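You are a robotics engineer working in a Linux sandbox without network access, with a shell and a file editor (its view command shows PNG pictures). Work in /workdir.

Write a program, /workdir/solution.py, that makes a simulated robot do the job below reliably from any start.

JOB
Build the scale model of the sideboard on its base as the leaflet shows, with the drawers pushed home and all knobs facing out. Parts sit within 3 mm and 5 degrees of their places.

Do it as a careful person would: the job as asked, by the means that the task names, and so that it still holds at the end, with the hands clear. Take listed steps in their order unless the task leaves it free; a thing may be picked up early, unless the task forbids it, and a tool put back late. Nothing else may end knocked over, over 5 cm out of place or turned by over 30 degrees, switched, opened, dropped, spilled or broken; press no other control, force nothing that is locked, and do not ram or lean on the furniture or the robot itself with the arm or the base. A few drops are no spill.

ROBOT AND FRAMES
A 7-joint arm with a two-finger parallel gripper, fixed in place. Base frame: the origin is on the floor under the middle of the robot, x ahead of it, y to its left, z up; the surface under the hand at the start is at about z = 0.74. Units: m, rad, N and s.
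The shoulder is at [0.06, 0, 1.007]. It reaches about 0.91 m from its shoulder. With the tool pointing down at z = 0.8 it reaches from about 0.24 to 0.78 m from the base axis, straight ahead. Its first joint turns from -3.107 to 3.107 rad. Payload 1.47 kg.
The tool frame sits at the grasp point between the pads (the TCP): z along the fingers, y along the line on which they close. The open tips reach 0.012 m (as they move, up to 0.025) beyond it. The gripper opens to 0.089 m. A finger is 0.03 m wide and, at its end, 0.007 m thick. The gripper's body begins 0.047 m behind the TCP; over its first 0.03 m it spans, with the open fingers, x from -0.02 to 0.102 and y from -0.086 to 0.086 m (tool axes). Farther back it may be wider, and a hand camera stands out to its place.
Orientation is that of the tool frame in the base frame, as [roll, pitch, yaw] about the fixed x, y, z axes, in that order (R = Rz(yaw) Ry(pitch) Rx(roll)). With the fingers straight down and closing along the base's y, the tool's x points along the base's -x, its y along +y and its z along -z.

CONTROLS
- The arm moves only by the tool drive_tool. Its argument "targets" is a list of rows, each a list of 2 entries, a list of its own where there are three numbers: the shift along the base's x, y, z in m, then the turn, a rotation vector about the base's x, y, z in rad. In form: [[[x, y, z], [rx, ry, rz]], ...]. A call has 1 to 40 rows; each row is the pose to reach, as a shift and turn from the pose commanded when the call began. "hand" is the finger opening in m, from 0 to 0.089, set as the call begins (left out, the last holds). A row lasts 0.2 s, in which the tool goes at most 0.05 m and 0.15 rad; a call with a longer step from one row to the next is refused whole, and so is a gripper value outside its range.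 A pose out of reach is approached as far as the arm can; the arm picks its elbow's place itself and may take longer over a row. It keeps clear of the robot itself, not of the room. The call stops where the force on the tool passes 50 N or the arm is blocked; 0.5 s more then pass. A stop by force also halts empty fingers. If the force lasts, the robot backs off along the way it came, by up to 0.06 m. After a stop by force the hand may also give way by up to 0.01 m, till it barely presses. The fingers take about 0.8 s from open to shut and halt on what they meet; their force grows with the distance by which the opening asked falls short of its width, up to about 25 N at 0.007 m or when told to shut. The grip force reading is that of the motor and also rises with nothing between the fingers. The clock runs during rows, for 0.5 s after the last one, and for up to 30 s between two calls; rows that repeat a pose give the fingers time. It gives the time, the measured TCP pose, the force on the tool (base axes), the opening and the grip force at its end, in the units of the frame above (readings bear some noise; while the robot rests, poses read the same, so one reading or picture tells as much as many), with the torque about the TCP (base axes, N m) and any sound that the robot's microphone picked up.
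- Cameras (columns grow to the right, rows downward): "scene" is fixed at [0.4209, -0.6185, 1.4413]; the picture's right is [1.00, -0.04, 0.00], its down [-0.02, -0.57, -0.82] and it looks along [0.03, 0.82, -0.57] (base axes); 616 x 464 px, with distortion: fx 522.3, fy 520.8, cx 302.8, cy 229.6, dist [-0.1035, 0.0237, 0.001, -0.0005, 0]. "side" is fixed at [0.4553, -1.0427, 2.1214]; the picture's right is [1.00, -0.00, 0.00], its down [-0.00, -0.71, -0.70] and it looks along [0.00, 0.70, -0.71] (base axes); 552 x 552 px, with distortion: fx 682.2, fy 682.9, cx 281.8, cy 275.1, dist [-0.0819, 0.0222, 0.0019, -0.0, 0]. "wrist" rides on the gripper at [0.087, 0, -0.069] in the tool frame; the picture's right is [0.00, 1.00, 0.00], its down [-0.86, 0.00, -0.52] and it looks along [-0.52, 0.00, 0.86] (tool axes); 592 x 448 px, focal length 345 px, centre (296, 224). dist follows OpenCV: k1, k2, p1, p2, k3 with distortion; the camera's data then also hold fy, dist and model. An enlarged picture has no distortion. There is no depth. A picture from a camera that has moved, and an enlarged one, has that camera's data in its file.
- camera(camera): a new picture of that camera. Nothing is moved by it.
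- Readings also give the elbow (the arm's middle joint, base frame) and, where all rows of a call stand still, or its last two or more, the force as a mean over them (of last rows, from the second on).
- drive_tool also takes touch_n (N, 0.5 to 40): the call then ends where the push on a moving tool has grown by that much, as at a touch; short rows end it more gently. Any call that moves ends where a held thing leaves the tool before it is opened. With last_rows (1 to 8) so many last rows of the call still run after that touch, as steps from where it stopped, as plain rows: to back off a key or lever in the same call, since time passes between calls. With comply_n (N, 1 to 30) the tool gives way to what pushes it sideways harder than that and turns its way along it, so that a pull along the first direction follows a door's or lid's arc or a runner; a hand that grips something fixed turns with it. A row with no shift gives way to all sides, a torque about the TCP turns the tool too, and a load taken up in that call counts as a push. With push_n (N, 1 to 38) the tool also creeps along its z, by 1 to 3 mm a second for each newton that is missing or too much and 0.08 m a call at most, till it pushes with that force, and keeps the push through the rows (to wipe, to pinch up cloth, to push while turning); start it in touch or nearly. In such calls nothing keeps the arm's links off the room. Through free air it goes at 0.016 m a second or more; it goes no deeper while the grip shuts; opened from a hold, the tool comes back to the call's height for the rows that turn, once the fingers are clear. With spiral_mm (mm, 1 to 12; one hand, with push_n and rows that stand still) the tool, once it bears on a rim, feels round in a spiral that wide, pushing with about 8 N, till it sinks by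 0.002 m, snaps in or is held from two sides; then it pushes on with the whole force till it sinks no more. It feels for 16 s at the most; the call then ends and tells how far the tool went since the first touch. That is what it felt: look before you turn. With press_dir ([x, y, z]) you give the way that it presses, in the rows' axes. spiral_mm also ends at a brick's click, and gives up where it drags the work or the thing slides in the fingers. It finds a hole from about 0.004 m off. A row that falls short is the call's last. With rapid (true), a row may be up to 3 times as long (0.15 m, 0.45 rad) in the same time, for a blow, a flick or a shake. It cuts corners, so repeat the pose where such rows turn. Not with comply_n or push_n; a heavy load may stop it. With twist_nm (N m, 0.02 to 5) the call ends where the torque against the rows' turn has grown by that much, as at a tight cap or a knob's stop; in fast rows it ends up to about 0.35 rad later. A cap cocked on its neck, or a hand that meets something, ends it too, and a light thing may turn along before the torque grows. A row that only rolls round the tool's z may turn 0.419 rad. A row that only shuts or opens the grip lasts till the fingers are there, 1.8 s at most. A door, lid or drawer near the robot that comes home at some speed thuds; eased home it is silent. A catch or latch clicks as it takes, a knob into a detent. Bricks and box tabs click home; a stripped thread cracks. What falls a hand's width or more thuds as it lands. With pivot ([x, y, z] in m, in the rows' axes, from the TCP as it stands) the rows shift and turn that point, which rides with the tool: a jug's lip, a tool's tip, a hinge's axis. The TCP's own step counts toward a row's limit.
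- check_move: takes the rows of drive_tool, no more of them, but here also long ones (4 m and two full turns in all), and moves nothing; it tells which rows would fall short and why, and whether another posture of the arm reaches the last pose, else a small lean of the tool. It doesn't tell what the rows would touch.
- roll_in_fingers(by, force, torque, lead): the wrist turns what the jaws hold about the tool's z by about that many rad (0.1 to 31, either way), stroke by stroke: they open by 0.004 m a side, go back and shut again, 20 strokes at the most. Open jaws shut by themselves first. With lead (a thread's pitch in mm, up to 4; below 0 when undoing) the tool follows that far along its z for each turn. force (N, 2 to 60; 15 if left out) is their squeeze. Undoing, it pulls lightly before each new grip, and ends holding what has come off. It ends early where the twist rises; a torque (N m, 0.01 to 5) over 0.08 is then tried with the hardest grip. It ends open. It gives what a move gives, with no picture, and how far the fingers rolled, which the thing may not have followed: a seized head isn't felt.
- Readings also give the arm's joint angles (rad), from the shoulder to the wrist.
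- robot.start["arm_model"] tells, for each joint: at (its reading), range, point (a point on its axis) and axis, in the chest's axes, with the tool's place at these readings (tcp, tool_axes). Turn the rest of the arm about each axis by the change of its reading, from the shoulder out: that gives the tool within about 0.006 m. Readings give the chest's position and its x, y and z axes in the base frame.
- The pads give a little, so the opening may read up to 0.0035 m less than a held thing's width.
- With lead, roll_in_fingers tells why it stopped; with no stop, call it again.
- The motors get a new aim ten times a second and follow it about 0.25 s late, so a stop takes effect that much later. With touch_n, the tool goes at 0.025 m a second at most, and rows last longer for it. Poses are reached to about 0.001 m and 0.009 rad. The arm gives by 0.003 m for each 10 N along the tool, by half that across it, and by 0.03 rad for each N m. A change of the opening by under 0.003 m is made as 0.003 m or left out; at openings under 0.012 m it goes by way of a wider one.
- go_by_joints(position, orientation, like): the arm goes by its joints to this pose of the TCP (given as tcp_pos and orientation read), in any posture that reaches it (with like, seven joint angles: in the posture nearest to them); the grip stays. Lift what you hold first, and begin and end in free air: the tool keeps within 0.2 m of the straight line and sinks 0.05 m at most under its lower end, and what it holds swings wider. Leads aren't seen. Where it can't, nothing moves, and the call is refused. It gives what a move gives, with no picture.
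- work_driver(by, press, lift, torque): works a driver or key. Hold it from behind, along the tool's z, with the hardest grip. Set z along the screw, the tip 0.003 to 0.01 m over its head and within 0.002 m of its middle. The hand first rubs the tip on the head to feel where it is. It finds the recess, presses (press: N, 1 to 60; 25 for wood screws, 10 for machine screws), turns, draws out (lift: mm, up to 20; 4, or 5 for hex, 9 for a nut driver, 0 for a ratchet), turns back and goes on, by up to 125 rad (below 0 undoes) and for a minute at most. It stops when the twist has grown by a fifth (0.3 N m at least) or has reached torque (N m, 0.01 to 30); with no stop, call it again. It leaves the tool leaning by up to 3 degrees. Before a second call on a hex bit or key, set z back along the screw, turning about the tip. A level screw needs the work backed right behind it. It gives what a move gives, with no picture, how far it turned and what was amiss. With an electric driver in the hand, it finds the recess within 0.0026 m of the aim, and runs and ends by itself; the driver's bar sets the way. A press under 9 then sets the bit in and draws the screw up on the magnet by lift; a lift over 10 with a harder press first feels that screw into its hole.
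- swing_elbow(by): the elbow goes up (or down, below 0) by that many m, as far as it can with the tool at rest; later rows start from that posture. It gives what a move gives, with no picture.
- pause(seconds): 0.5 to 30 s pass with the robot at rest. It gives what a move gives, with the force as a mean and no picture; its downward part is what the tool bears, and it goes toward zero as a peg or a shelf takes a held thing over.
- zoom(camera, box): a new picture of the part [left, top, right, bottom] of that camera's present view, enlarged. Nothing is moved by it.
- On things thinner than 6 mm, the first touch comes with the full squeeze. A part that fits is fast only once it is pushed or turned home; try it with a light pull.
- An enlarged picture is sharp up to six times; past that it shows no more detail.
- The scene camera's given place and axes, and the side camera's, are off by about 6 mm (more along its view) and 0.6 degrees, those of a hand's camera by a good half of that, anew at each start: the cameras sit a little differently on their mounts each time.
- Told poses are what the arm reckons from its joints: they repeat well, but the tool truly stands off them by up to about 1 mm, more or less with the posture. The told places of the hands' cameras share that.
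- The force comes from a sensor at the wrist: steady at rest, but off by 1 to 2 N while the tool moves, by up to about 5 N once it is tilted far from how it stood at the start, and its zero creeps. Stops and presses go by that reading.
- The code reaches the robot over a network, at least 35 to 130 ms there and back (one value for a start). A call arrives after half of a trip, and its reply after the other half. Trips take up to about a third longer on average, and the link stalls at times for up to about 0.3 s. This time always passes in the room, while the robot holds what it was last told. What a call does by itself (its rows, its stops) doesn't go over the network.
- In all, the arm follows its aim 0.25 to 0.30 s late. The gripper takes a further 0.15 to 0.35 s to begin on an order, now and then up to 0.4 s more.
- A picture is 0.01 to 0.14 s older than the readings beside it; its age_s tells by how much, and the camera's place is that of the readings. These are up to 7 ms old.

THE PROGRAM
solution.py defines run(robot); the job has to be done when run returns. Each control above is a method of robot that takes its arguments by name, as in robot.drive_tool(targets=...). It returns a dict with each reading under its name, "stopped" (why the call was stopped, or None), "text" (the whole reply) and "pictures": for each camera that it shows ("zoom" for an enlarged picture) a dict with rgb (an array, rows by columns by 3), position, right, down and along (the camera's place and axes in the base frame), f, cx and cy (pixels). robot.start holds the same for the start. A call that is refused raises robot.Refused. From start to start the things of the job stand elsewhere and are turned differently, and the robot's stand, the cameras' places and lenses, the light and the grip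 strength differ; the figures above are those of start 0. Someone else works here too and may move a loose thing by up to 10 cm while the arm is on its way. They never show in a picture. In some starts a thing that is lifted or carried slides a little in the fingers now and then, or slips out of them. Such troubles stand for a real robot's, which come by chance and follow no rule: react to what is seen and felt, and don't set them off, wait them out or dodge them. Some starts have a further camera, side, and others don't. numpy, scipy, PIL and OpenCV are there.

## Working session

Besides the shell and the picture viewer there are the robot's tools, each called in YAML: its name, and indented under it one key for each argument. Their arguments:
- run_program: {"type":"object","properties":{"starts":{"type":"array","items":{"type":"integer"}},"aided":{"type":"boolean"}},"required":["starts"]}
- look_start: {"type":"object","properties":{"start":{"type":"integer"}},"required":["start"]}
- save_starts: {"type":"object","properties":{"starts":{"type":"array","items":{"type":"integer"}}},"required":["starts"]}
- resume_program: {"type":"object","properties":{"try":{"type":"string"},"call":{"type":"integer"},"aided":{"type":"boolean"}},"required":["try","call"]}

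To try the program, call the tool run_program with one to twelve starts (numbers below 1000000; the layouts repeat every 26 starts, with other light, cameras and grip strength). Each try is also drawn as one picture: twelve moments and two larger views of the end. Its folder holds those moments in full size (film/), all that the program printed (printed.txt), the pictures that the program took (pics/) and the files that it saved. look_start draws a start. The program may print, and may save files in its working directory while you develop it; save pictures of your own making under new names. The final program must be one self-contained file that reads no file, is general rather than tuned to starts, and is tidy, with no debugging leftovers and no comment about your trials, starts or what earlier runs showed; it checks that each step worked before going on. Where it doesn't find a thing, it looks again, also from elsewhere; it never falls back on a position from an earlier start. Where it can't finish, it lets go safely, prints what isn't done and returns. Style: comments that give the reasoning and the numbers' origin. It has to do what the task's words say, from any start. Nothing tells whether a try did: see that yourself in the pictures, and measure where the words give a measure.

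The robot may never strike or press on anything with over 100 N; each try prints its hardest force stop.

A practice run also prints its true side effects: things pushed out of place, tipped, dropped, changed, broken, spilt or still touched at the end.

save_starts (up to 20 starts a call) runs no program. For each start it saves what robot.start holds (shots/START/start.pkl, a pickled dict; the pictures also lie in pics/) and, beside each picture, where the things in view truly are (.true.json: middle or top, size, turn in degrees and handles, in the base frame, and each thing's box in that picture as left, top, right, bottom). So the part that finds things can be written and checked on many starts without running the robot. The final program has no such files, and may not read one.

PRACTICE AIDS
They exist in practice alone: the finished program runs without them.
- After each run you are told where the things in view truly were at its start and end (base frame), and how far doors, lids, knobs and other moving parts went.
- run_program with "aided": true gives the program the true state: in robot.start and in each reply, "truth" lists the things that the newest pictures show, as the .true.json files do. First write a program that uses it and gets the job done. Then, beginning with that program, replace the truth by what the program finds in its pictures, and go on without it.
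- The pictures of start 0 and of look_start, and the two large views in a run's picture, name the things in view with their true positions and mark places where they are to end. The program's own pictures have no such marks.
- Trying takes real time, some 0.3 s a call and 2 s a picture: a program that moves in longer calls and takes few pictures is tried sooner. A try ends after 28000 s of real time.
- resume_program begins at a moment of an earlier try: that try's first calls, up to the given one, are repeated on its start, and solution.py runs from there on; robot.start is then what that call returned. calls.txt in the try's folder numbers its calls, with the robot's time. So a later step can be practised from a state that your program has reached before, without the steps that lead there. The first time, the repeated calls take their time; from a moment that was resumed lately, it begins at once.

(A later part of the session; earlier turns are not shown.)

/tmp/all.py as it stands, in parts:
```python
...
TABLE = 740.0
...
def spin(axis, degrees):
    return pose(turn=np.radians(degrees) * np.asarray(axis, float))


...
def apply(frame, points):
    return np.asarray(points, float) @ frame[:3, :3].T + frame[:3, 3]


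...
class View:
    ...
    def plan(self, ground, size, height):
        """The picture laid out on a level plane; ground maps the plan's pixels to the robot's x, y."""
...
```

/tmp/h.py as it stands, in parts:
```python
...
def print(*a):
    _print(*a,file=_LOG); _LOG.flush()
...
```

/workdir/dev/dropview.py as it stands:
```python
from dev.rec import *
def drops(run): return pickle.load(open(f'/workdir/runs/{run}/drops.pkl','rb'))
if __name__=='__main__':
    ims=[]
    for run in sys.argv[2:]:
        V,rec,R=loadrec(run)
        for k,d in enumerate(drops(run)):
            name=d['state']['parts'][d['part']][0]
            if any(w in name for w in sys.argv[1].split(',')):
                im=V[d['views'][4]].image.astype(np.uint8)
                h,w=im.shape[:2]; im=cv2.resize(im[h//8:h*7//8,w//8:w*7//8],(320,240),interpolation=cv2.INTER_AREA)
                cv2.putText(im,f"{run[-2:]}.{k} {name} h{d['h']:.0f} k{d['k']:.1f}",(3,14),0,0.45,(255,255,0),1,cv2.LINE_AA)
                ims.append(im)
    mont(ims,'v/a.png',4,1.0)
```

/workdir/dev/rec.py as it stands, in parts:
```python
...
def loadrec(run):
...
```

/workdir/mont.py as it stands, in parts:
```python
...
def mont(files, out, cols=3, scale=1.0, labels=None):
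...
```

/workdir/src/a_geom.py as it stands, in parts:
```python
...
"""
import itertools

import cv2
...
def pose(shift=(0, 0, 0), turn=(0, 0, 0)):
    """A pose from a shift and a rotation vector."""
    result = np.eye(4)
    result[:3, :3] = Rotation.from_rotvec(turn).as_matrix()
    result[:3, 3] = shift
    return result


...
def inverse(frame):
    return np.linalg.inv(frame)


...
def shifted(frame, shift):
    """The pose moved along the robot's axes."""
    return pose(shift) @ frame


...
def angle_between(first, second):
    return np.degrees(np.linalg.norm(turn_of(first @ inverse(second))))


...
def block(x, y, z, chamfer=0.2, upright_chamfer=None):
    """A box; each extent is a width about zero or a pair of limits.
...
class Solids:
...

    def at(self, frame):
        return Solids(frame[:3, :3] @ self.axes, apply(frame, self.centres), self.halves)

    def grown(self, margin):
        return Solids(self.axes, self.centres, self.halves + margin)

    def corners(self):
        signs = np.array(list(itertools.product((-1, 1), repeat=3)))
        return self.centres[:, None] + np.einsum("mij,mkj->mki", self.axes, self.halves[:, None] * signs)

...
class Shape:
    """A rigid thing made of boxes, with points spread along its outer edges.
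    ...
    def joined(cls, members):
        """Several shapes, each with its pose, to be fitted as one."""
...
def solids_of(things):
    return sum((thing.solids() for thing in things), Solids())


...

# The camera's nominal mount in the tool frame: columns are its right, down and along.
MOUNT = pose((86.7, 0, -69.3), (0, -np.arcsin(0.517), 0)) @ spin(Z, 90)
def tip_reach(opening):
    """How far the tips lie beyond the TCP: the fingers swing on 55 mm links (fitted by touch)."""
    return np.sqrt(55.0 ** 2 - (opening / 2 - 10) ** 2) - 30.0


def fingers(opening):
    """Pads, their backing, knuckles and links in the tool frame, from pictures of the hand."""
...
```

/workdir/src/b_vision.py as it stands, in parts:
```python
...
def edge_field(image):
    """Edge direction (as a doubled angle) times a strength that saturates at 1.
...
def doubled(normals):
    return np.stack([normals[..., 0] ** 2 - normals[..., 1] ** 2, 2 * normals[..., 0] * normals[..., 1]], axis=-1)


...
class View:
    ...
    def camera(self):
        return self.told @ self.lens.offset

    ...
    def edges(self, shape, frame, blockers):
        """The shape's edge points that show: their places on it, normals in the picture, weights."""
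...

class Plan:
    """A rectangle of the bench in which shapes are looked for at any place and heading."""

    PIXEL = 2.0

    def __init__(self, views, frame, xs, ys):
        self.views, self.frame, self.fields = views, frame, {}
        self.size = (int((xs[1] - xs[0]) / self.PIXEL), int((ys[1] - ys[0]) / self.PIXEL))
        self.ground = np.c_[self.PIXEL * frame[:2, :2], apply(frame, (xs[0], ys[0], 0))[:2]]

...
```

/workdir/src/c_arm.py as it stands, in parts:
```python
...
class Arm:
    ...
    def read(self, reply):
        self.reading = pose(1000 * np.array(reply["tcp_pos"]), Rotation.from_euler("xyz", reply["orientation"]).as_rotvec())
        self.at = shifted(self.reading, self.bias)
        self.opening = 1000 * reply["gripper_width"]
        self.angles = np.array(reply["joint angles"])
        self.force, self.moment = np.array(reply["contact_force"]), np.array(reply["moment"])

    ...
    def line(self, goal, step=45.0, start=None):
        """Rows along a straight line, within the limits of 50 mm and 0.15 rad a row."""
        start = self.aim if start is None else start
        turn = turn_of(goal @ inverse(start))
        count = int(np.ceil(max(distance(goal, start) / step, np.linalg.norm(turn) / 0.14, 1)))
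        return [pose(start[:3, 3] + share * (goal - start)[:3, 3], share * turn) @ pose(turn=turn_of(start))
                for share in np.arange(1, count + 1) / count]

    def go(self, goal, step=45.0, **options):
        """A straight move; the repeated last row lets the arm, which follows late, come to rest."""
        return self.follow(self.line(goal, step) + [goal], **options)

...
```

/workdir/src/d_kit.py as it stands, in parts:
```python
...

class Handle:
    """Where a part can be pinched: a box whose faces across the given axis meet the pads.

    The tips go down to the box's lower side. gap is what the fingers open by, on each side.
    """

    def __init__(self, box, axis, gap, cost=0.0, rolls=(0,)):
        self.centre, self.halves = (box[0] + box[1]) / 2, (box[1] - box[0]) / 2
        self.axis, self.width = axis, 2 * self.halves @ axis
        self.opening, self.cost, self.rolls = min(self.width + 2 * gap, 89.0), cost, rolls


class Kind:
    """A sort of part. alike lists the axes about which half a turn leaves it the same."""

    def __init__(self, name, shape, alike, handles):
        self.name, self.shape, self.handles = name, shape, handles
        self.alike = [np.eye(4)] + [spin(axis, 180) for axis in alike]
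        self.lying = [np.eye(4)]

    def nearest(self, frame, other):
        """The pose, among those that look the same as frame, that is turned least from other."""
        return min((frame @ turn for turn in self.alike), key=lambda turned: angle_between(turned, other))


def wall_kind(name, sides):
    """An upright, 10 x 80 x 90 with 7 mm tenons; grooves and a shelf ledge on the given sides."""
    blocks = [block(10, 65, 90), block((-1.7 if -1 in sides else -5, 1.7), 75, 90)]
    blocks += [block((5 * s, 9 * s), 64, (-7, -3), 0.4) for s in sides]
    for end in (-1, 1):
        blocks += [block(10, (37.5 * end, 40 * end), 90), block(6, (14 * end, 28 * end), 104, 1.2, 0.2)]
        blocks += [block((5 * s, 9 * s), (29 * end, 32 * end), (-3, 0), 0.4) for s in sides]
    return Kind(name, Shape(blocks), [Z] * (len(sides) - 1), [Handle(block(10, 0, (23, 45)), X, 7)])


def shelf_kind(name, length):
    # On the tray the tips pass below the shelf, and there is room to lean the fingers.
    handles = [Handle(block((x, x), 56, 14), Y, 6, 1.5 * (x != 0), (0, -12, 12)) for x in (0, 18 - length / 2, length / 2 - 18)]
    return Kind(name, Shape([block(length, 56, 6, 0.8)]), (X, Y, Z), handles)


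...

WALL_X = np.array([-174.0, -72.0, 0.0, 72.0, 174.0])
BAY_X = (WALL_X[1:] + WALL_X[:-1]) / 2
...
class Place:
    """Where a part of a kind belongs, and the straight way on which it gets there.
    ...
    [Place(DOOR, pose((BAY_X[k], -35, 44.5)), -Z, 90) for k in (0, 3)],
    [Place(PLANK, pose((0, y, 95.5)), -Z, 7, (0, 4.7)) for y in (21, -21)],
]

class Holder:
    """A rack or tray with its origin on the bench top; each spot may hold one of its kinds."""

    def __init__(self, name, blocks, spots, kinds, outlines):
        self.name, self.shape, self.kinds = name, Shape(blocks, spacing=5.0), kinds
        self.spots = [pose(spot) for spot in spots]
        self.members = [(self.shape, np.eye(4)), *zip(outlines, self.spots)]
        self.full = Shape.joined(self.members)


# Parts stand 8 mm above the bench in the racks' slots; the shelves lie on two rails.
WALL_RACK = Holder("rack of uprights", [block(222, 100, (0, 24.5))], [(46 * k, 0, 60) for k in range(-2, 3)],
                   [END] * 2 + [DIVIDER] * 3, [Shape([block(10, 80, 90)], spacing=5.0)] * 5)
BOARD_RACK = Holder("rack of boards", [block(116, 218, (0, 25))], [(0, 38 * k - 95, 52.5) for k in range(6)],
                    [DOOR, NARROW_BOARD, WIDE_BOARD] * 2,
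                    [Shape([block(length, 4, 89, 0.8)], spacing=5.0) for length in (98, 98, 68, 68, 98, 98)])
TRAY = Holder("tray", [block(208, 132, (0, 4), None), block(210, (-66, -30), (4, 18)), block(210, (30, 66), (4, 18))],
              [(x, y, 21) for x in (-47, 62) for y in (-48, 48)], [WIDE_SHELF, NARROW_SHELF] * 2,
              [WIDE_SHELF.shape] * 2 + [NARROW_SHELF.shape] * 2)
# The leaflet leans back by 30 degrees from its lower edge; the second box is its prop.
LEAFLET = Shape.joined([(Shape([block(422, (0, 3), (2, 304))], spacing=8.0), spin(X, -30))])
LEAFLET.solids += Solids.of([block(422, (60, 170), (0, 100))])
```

run_program:
  starts: [31]

```text
start 31: the program ran to its end; ended at 245 s after 116 calls; force stops 0; side effects: none; picture: runs/016_start31/film.png
truly, at the start (base frame, m): model end middle [0.352, 0.428, 0.8], turned -82.0 degrees; model divider middle [0.346, 0.473, 0.8], turned -82.0 degrees; model divider middle [0.359, 0.382, 0.8], turned -82.0 degrees; model divider middle [0.371, 0.291, 0.8], turned -82.0 degrees; model end middle [0.365, 0.336, 0.8], turned 98.0 degrees; wide model shelf middle [0.48, 0.398, 0.761], turned -93.0 degrees; wide model backboard middle [0.425, -0.283, 0.793], turned -79.0 degrees; narrow model shelf middle [0.475, 0.29, 0.761], turned -93.0 degrees; narrow model backboard middle [0.351, -0.298, 0.793], turned -79.0 degrees; narrow model shelf middle [0.571, 0.285, 0.761], turned -93.0 degrees; narrow model backboard middle [0.388, -0.291, 0.793], turned -79.0 degrees; wide model shelf middle [0.575, 0.394, 0.761], turned -93.0 degrees; wide model backboard middle [0.463, -0.276, 0.793], turned -79.0 degrees; model drawer middle [0.53, -0.424, 0.76], turned -94.0 degrees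; model drawer middle [0.694, -0.338, 0.76], turned 175.0 degrees; model drawer middle [0.324, -0.47, 0.76], turned 15.0 degrees
truly, at the end (base frame, m): model end middle [0.352, 0.428, 0.8], turned -82.0 degrees; model divider middle [0.346, 0.473, 0.8], turned -82.0 degrees; model divider middle [0.359, 0.382, 0.8], turned -82.0 degrees; model divider middle [0.371, 0.291, 0.8], turned -82.0 degrees; model end middle [0.365, 0.336, 0.8], turned 98.0 degrees; wide model shelf middle [0.48, 0.398, 0.761], turned -93.0 degrees; wide model backboard middle [0.613, -0.087, 0.742], turned -97.0 degrees; narrow model shelf middle [0.475, 0.29, 0.761], turned -93.0 degrees; narrow model backboard middle [0.351, -0.298, 0.793], turned -79.0 degrees; narrow model shelf middle [0.571, 0.285, 0.761], turned -93.0 degrees; narrow model backboard middle [0.388, -0.291, 0.793], turned -79.0 degrees; wide model shelf middle [0.575, 0.394, 0.761], turned -93.0 degrees; wide model backboard middle [0.463, -0.276, 0.793], turned -79.0 degrees; model drawer middle [0.53, -0.424, 0.76], turned -94.0 degrees; model drawer middle [0.694, -0.338, 0.76], turned 175.0 degrees; model drawer middle [0.324, -0.47, 0.76], turned 15.0 degrees
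flat (621.2 -88.4 741.7 | 65.8 -74.5 -74.5)
straight z -2.7 F [-0.2  0.   0.7] w 89.3
 on z -2.8 F [-0.2  0.   2.2] w 89.3
 on z -3.5 F [-1.4  0.1  5.3] w 89.3
 back z -2.7 F [-0.3  0.1  0.3] w 89.3
 84 z 0.7 F [0.  0.  1.2] w 84.3
 80 z 2.3 F [-0.5 -0.3  3.9] w 80.4
 lifted z 12.0 F [ 0.1  0.  -0.4] w 79.5
flat (618.5 -88.3 741.7 | 72.4 64.2 64.2)
straight z -2.9 F [ 0.5 -0.1  0.6] w 89.3
 on z -3.1 F [ 0.1 -0.1  2.4] w 89.3
 on z -3.5 F [-0.9  0.1  5.2] w 89.3
 back z -2.5 F [0.7 0.1 0.3] w 89.3
 84 z 1.5 F [ 0.9 -0.2  5.6] w 83.7
 80 z 4.1 F [-0.6  0.2  1.9] w 75.9
 lifted z 14.9 F [ 0.  -0.1  0. ] w 79.5
flat (613.7 -87.8 741.7 | 72.4 64.2 64.2)
end t=244 cpu=62
```

```bash
cd /workdir && python3 - <<'E'
from dev.rec import *
V,rec,R=loadrec('016_start31')
print([(i,d['lens'],d['call']) for i,d in enumerate(R['views']) if i>30])
E
python3 -m dev.rec 016_start31 33 35 37 42 44 46
```

```text
[(31, 0, 70), (32, 0, 72), (33, 1, 78), (34, 2, 79), (35, 1, 82), (36, 2, 83), (37, 1, 85), (38, 2, 86), (39, 0, 91), (40, 0, 93), (41, 0, 95), (42, 1, 101), (43, 2, 102), (44, 1, 105), (45, 2, 106), (46, 1, 108), (47, 2, 109), (48, 0, 114), (49, 0, 116)]
```

View /workdir/v/a.png

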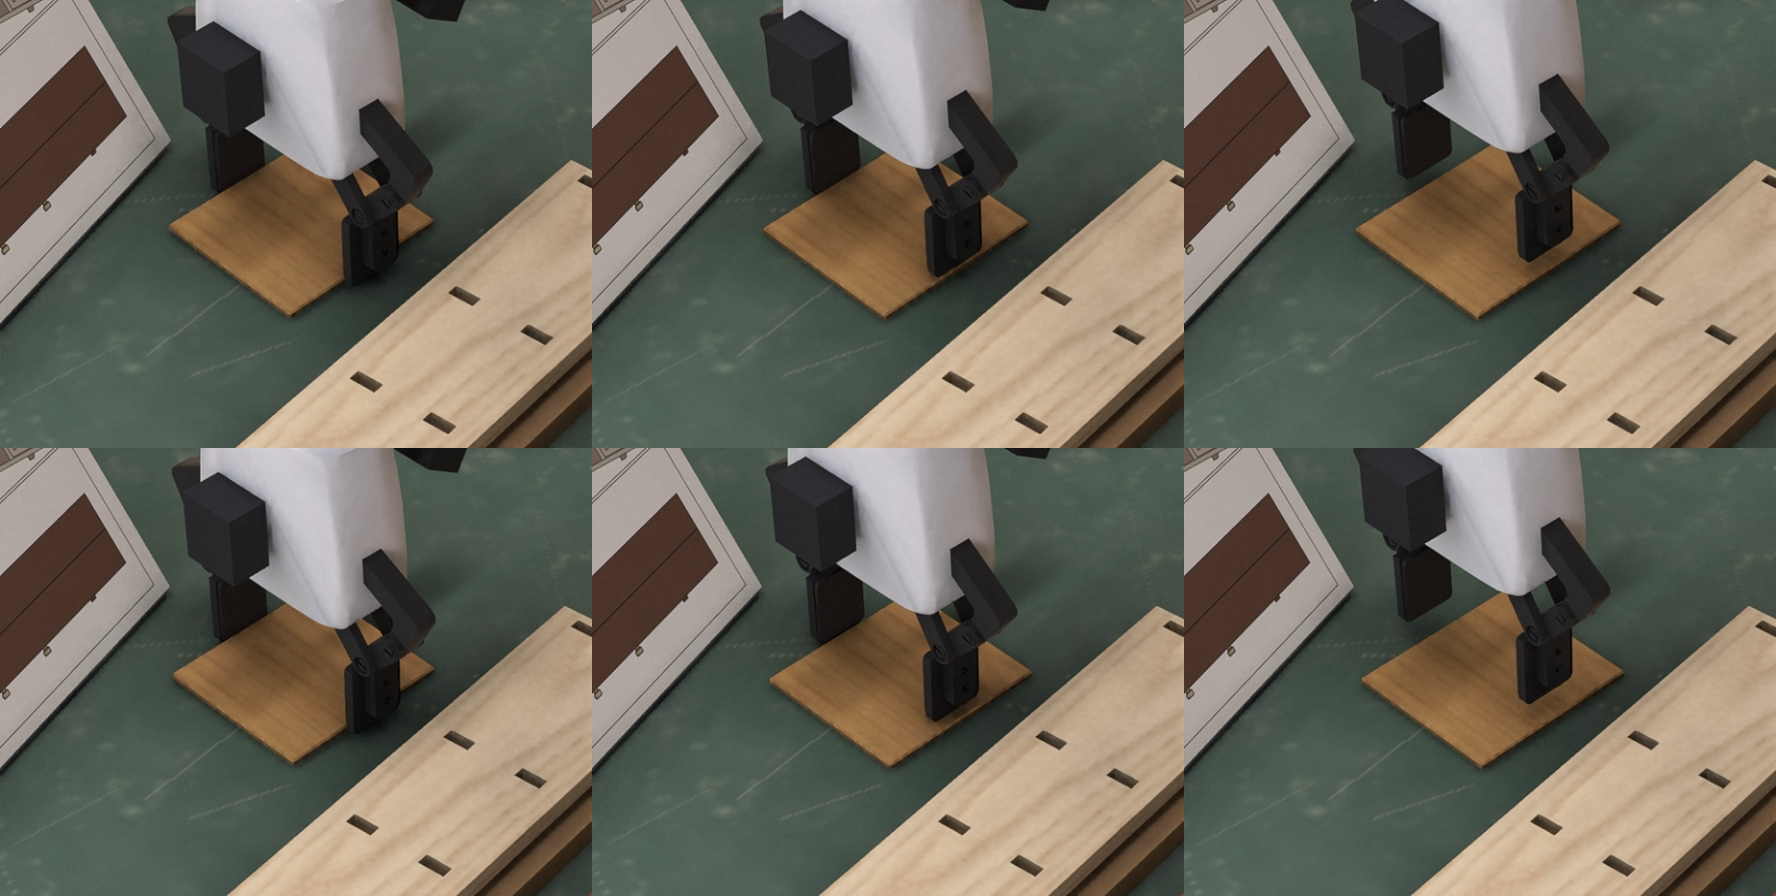

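```bash
cd /workdir && python3 - <<'E'
from dev.rec import *
ims=[]
V,rec,R=loadrec('013_start4')
st=R['states'][0]
for name,kinds,half in (('WALL_RACK','divider',(125,62)),('BOARD_RACK','door',(125,62))):
    F=[f for n,f in st['fixtures'] if n==name][0]
    if name=='BOARD_RACK': F=F@spin(Z,90)
    c=[r for r in rec if r['caller']=='come_over' and r['shape']==kinds.upper()][-1]
    for vi in (c['views'][0],):
        print(name,vi)
    # all wrist views of that run that see the rack
    best=[]
    for i in range(c['views'][0],c['views'][0]+1):
        v=V[i]
        px=0.2
        ground=np.c_[px*F[:2,:2],apply(F,(-half[0],-half[1],0))[:2]]
        im,valid=v.plan(ground,(int(2*half[0]/px),int(2*half[1]/px)),TABLE+24.7)
        ims.append(np.clip(im*1.4,0,255).astype(np.uint8))
V2,rec2,R2=loadrec('014_start28')
import dev.dropview as dv
d=dv.drops('014_start28')[2]
F=[f for n,f in d['state']['fixtures'] if n=='BOARD_RACK'][0]@spin(Z,90)
for i in d['views'][:1]:
    ground=np.c_[0.2*F[:2,:2],apply(F,(-125,-62,0))[:2]]
    ims.append(np.clip(V2[i].plan(ground,(1250,620),TABLE+25)[0]*1.4,0,255).astype(np.uint8))
d=dv.drops('014_start26')[1]
F=[f for n,f in d['state']['fixtures'] if n=='WALL_RACK'][0]
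ground=np.c_[0.2*F[:2,:2],apply(F,(-125,-62,0))[:2]]
ims.append(np.clip(V2[0].plan(ground,(1250,620),TABLE+24.5)[0]*0+loadrec('014_start26')[0][d['views'][0]].plan(ground,(1250,620),TABLE+24.5)[0]*1.4,0,255).astype(np.uint8))
for im in ims:
    for x in range(-120,121,10): cv2.line(im,(int((x+125)/0.2),0),(int((x+125)/0.2),12 if x else 30),(255,0,0),1)
    for y in range(-60,61,10): cv2.line(im,(0,int((y+62)/0.2)),(12 if y else 30,int((y+62)/0.2)),(255,0,0),1)
mont(ims,'v/a.png',2,0.6)
E
```

```text
WALL_RACK 69
BOARD_RACK 206
```

View /workdir/v/a.png

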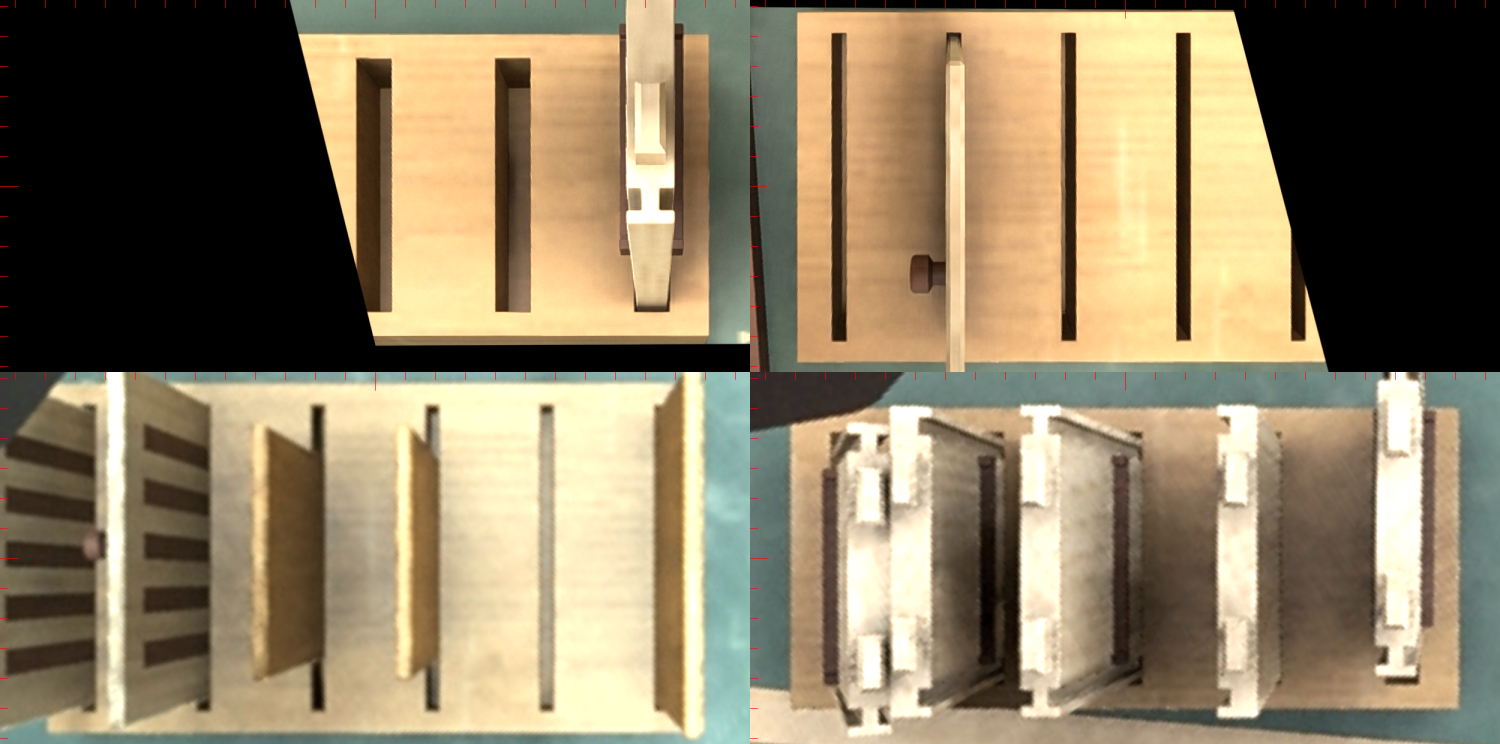

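```bash
cd /workdir && cp -r src /tmp/src_v1
python3 - <<'E'
p='src/d_kit.py'; s=open(p).read()
a=s.index('class Handle:'); b=s.index('WALL_X = ')
s=s[:a]+'''class Handle:
    """Where a part can be pinched: the fingers come from up to the point and close along the axis.

    depths are how far the tips may pass the point, the best first. Handles with a cost of 2
    are for parts that have fallen over.
    """

    def __init__(self, point, up, axis, width, depths, cost=0.0, rolls=(0,)):
        self.point, self.up, self.axis, self.width = np.array(point, float), up, axis, width
        self.depths, self.cost, self.rolls = depths, cost, rolls


class Grasp:
    """The tool's pose in the part's frame. It is pitched about the closing axis, and rolled off it."""

    PAD = np.array([(x, 0, -z) for x in np.linspace(-15, 15, 11) for z in range(38)])

    def __init__(self, handle, turn, depth, flip, pitch, roll):
        up, closing = handle.up, flip * handle.axis
        square = np.eye(4)
        square[:3, :3] = np.c_[np.cross(closing, -up), closing, -up]
        square = square @ spin(Y, pitch)
        tool = square @ spin(X, roll)
        # The patch of the pad that lies on the part is centred under the handle's point.
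        pad = apply(tool, self.PAD)
        heights = pad @ up - (pad @ up).min()
        patch = pad[heights <= depth].mean(0)
        self.depth = depth + handle.width / 2 * abs(np.sin(np.radians(roll)))
        tip = handle.point - patch + up * (patch @ up - (pad @ up).min() - self.depth)
        behind = pose(-tip_reach(handle.width) * Z)
        self.tool = turn @ shifted(tool, tip) @ behind
        # A thin part turns to lie flat between the pads; a wide one is held as it was met.
        self.closed = turn @ shifted(square, tip) @ behind if handle.width < 20 else self.tool
        # 6 mm a side clears the error of a located part, and 3.5 mm frees one that is let go.
        self.width, self.opening = handle.width, min(handle.width + 12, WIDEST)
        self.release = np.clip(handle.width + 7, 12.0, WIDEST)
        self.cost = handle.cost + handle.depths.index(depth) + abs(pitch) / 20 + abs(roll) / 4


class Kind:
    """A sort of part. alike lists the axes about which half a turn leaves it the same.

    size is that of its main body, and rests are the ways in which it may be set on the bench.
    """

    def __init__(self, name, shape, size, alike, handles, rests=()):
        self.name, self.shape, self.size, self.handles, self.rests = name, shape, np.array(size), handles, rests
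        self.alike = [np.eye(4)] + [spin(axis, 180) for axis in alike]
        self.body = Shape([block(*size)])

    @functools.cached_property
    def grasps(self):
        """All ways to pinch it, the plainest first."""
        grasps = [Grasp(handle, *choice) for handle in self.handles for choice in itertools.product(
            self.alike, handle.depths, (-1, 1), (0, -8, 8, -18, 18, -30, 30, -45, 45, -60, 60), handle.rolls)]
        return sorted({tuple(grasp.tool.round(2).ravel()): grasp for grasp in grasps}.values(), key=lambda grasp: grasp.cost)

    def nearest(self, frame, other):
        """The pose, among those that look the same as frame, that is turned least from other."""
        return min((frame @ turn for turn in self.alike), key=lambda turned: angle_between(turned, other))

    def mistakes(self):
        """The turns after which its body has nearly the same outline, but the part is another way round."""
        turns = []
        for vector in Rotation.create_group("O").as_rotvec():
            turn = pose(turn=vector)
            if (np.abs(np.abs(turn[:3, :3]) @ self.size - self.size).max() < 21
                    and all(angle_between(self.nearest(turn, other), other) > 1 for other in turns)):
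                turns.append(turn)
        return turns


def wall_kind(name, sides):
    """An upright, 10 x 80 x 90 with 7 mm tenons; grooves and a shelf ledge on the given sides."""
    blocks = [block(10, 65, 90), block((-1.7 if -1 in sides else -5, 1.7), 75, 90)]
    blocks += [block((5 * s, 9 * s), 64, (-7, -3), 0.4) for s in sides]
    handles = [Handle((0, 0, 45), Z, X, 10, (22,)), Handle((0, 0, 45), Z, Y, 80, (22,), 2)]
    for end in (-1, 1):
        blocks += [block(10, (37.5 * end, 40 * end), 90), block(6, (14 * end, 28 * end), 104, 1.2, 0.2)]
        blocks += [block((5 * s, 9 * s), (29 * end, 32 * end), (-3, 0), 0.4) for s in sides]
        handles += [Handle((12 * end, 0, 45), Z, Y, 80, (26,), 2), Handle((0, 40 * end, 25), end * Y, X, 10, (22,), 2)]
        handles += [Handle((5 * end, 0, z), end * X, Y, 80, (8,), 2) for z in (0, 30)]
    return Kind(name, Shape(blocks), (10, 80, 90), [Z] * (len(sides) - 1), handles)


def shelf_kind(name, length):
    # On the tray the tips pass below the shelf, and there is room to lean the fingers.
    handles = [Handle((x, 0, 3), Z, Y, 56, (10, 4.7), 1.5 * (x > 0), (0, -12, 12)) for x in (0, length / 2 - 18)]
    handles += [Handle((0, 0, 3), Z, X, length, (4.7,), 2)] * (length < WIDEST)
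    return Kind(name, Shape([block(length, 56, 6, 0.8)]), (length, 56, 6), (X, Y, Z), handles, [np.eye(4)])


def edge_handles(length, middles):
    """A board's handles on its upper edge, and on its side edges for when it leans on another."""
    handles = [Handle((x, 0, 44.5), Z, Y, 4, (16, 6), 0, (0, -4, 4)) for x in middles]
    for side in (-1, 1):
        handles += [Handle((side * (length / 2 - 10), 0, 44.5), Z, Y, 4, (16, 6), 2)]
        handles += [Handle((side * length / 2, 0, z), side * X, Y, 4, (16,), 2) for z in (-25, 0, 25)]
    return handles


def board_kind(name, length):
    handles = edge_handles(length, [0])
    if length < WIDEST:
        handles += [Handle((0, y, 44.5), Z, X, length, (22,), 2) for y in (0, 12)]
        handles += [Handle((0, 2, z), Y, X, length, (3.2,), 2) for z in (0, 30)]
    return Kind(name, Shape([block(length, 4, 89, 0.8)]), (length, 4, 89), (X, Y, Z), handles)


END, DIVIDER = wall_kind("end", (1,)), wall_kind("divider", (-1, 1))
WIDE_SHELF, NARROW_SHELF = shelf_kind("wide shelf", 91), shelf_kind("narrow shelf", 61)
WIDE_BOARD, NARROW_BOARD = board_kind("wide backboard", 98), board_kind("narrow backboard", 68)
# A door is taken beside its knob; it has five dark slats on both faces.
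DOOR = Kind("door", Shape([block(98, 4, 89, 0.8), block(7.5, (-10, -4), (34.5, 40.5))],
                          marks=[block((x - 3.8, x + 3.8), 4.3, 62, 0.0) for x in range(-30, 31, 15)]), (98, 4, 89), (),
            edge_handles(98, [-23, 23]) + [Handle((0, -10, 37.5), -Y, X, 7.5, (7,), 2)])
# Only the front, above the knob, can be held while a drawer goes in. The other handles fetch it.
DRAWER = Kind("drawer", Shape([block(61, (-36, -31), 41, 0.6), block(9.5, (-46, -36), 9.5, None),
                               block((-29, -26), (-31, 36), (-20.5, 15.5)), block((26, 29), (-31, 36), (-20.5, 15.5)),
                               block(52, (33, 36), (-20.5, 15.5)), block(52, (-31, 33), (-20.5, -17.5))]), (59, 72, 39), (),
              [Handle((0, -33.5, 20.5), Z, Y, 5, (12,)), Handle((0, 12, 15.5), Z, X, 58, (25,), 0.5),
               Handle((-27.5, 0, 15.5), Z, X, 3, (15,), 1), Handle((27.5, 0, 15.5), Z, X, 3, (15,), 1),
               Handle((0, 34.5, 15.5), Z, Y, 3, (15,), 1), Handle((0, 12, -20.5), -Z, X, 58, (25,), 2),
               Handle((0, -36, 0), -Y, X, 61, (14,), 2), Handle((0, 36, 0), Y, X, 58, (25,), 2),
               Handle((-29, 0, 0), -X, Y, 72, (20,), 2), Handle((29, 0, 0), X, Y, 72, (20,), 2)],
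              [np.eye(4), spin(X, -90)])
# No finger fits between the two planks, so the second one is held by its upper 4 mm only.
PLANK = Kind("top plank", Shape([block(370, 41.6, 11)]), (370, 41.6, 11), (Z,), [Handle((0, 0, 5.5), Z, Y, 41.6, (9, 4))])

'''+s[b:]
s=s.replace('''    def at(self, frame):
        return Place(self.kind, frame @ self.frame, frame[:3, :3] @ self.way, self.stroke, self.shorts)
''','''    def at(self, frame):
        return Place(self.kind, frame @ self.frame, frame[:3, :3] @ self.way, self.stroke, self.shorts)

    def holds(self, frame):
        """Whether a part at this pose is on the way in, though perhaps not home."""
        offset = (frame - self.frame)[:3, 3]
        return (np.linalg.norm(np.cross(offset, self.way)) < 5 and abs(offset @ self.way) < self.stroke + 2
                and angle_between(self.kind.nearest(frame, self.frame), self.frame) < 8)
''')
s=s.replace("-Z, 7, (0, 4.7)) for y","-Z, 7, np.arange(0, 7.6, 0.5)) for y")
a=s.index('class Holder:'); b=s.index('# The leaflet leans')
s=s[:a]+'''class Holder:
    """A rack or tray with its origin on the bench top; each spot may hold one of its kinds."""

    def __init__(self, name, blocks, spots, kinds, outlines, slot=None):
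        slots = [block(*(np.add(spot[k], (-slot[k] / 2, slot[k] / 2)) for k in (0, 1)), (8, blocks[0][1][2]))
                 for spot in spots if slot]
        self.name, self.shape, self.kinds = name, Shape(blocks, slots, spacing=4.0), kinds
        self.spots = [pose(spot) for spot in spots]
        self.members = [(Shape(blocks, spacing=5.0), np.eye(4)), *zip(outlines, self.spots)]
        self.full = Shape.joined(self.members)


# Parts stand 8 mm above the bench in the racks' slots; the shelves lie on two rails.
WALL_RACK = Holder("rack of uprights", [block(222, 100, (0, 24.5))], [(46 * k, 0, 60) for k in range(-2, 3)],
                   [END] * 2 + [DIVIDER] * 3, [Shape([block(10, 80, 90)], spacing=5.0)] * 5, (12, 84))
BOARD_RACK = Holder("rack of boards", [block(116, 218, (0, 25))], [(0, 38 * k - 95, 52.5) for k in range(6)],
                    [DOOR, NARROW_BOARD, WIDE_BOARD] * 2,
                    [Shape([block(length, 4, 89, 0.8)], spacing=5.0) for length in (98, 98, 68, 68, 98, 98)], (102, 4.8))
TRAY = Holder("tray", [block(208, 132, (0, 4), None), block(210, (-66, -30), (4, 18)), block(210, (30, 66), (4, 18))],
              [(x, y, 21) for x in (-47, 62) for y in (-48, 48)], [WIDE_SHELF, NARROW_SHELF] * 2,
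              [WIDE_SHELF.shape] * 2 + [NARROW_SHELF.shape] * 2)
'''+s[b:]
open(p,'w').write(s)

p='src/a_geom.py'; s=open(p).read()
s=s.replace('import itertools\n','import functools\nimport itertools\n')
s=s.replace("# The camera's nominal mount","WIDEST = 89.0\n# The camera's nominal mount")
open(p,'w').write(s)

p='src/b_vision.py'; s=open(p).read()
s=s.replace('''class Plan:
''','''def novel_edges(view, middle, known):
    """The view's edge field at 2 mm a pixel, without the edges of the known things; also its scale."""
    scale = min(1.0, np.linalg.norm(middle - view.camera[:3, 3]) / view.focal / 2)
    field = edge_field(cv2.resize(view.image, None, fx=scale, fy=scale, interpolation=cv2.INTER_AREA))
    explained = np.zeros(field.shape[:2], np.uint8)
    for thing in known:
        points = view.edges(thing.shape, thing.frame, solids_of(known))[0]
        pixels = (view.pixels(apply(inverse(view.camera) @ thing.frame, points)) + 0.5) * scale
        explained[tuple(pixels.astype(int).clip(0, np.array(explained.shape[::-1]) - 1).T[::-1])] = 1
    return field * (cv2.dilate(explained, np.ones((3, 3))) == 0)[..., None], scale


def breed(views, shape, middle, span, known):
    """Likely poses of a shape that may lie any way round within the span of the middle.

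    Among many random poses, some have an edge on a true one. Each of the better ones climbs by
    small changes and by swinging about one of its own edges, which keeps that edge in place.
    """
    random = np.random.default_rng(0)
    sample = np.linspace(0, len(shape.points) - 1, 48).astype(int)
    points, tangents = shape.points[sample], shape.tangents[sample]
    novel = [novel_edges(view, middle, known) for view in views]

    def scores(turns, shifts, blur):
        total, turns = np.zeros(len(shifts)), turns.as_matrix()
        for view, (field, scale) in zip(views, novel):
            field, to_camera = cv2.GaussianBlur(field, (0, 0), blur), inverse(view.camera)
            for chunk in np.array_split(np.arange(len(shifts)), len(shifts) // 2000 + 1):
                axes = (to_camera[:3, :3] @ turns[chunk]).transpose(0, 2, 1)
                seen, ahead = points @ axes + apply(to_camera, shifts[chunk])[:, None], tangents @ axes
                along = ahead[..., :2] - seen[..., :2] * ahead[..., 2:] / seen[..., 2:]
                where = ((view.pixels(seen) + 0.5) * scale - 0.5).astype(np.float32)
                match = -(cv2.remap(field, where, None, cv2.INTER_LINEAR) * doubled(along)).sum(2)
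                total[chunk] += (match / ((along ** 2).sum(2) + 0.05)).sum(1)
        return total

    turns, shifts = Rotation.random(60000, random), middle + span * random.uniform(-1, 1, (60000, 3))
    best = scores(turns, shifts, 2.0)
    for keep, brood, blur in ((2000, 30, 2.0), (1000, 50, 1.7), (500, 60, 1.4), (250, 80, 1.1), (120, 100, 0.8), (60, 100, 0.6)):
        parents = np.repeat(np.argsort(-best)[:keep], brood)
        edge = random.integers(len(points), size=len(parents))
        # Steps come in all sizes, and the first child of each parent is its copy.
        large, small = 10 ** random.uniform(-1.5, 0, (2, len(parents), 1)) * (np.arange(len(parents)) % brood > 0)[:, None]
        swing, slide = large * tangents[edge] * random.normal(size=(2, len(parents), 1))
        tilt, shift = small * random.normal(size=(2, len(parents), 3))
        change = Rotation.from_rotvec(1.5 * swing + 0.2 * tilt)
        shifts = shifts[parents] + turns[parents].apply(points[edge] - change.apply(points[edge]) + 30 * slide + 6 * shift)
        turns = turns[parents] * change
        brood_scores = scores(turns, shifts, blur).reshape(keep, brood)
        chosen = brood * np.arange(keep) + brood_scores.argmax(1)
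        turns, shifts, best = turns[chosen], shifts[chosen], brood_scores.max(1)
    poses = []
    for k in np.argsort(-best):
        if all(np.linalg.norm(shifts[k] - other[:3, 3]) > 8 for other in poses):
            poses.append(pose(shifts[k], turns[int(k)].as_rotvec()))
    return poses[:6]


class Plan:
''')
open(p,'w').write(s)
E
python3 - <<'E'
import sys; sys.path.insert(0,'/workdir')
from dev.lib import *
import time
for k in (END,DIVIDER,WIDE_SHELF,NARROW_SHELF,WIDE_BOARD,NARROW_BOARD,DOOR,DRAWER,PLANK):
    t=time.time(); print(k.name,len(k.grasps),len(k.mistakes()),round(time.time()-t,1))
E
```

```text
Traceback (most recent call last):
  File "<stdin>", line 5, in <module>
  File "/tmp/all.py", line 928, in grasps
    grasps = [Grasp(handle, *choice) for handle in self.handles for choice in itertools.product(
              ~~~~~^^^^^^^^^^^^^^^^^
  File "/tmp/all.py", line 1330, in __init__
    tool[:3, :3] = np.c_[np.cross(closing, -up), closing, -up]
                         ~~~~~~~~^^^^^^^^^^^^^^
ValueError: incompatible dimensions for cross product
(dimension must be 2 or 3)
```

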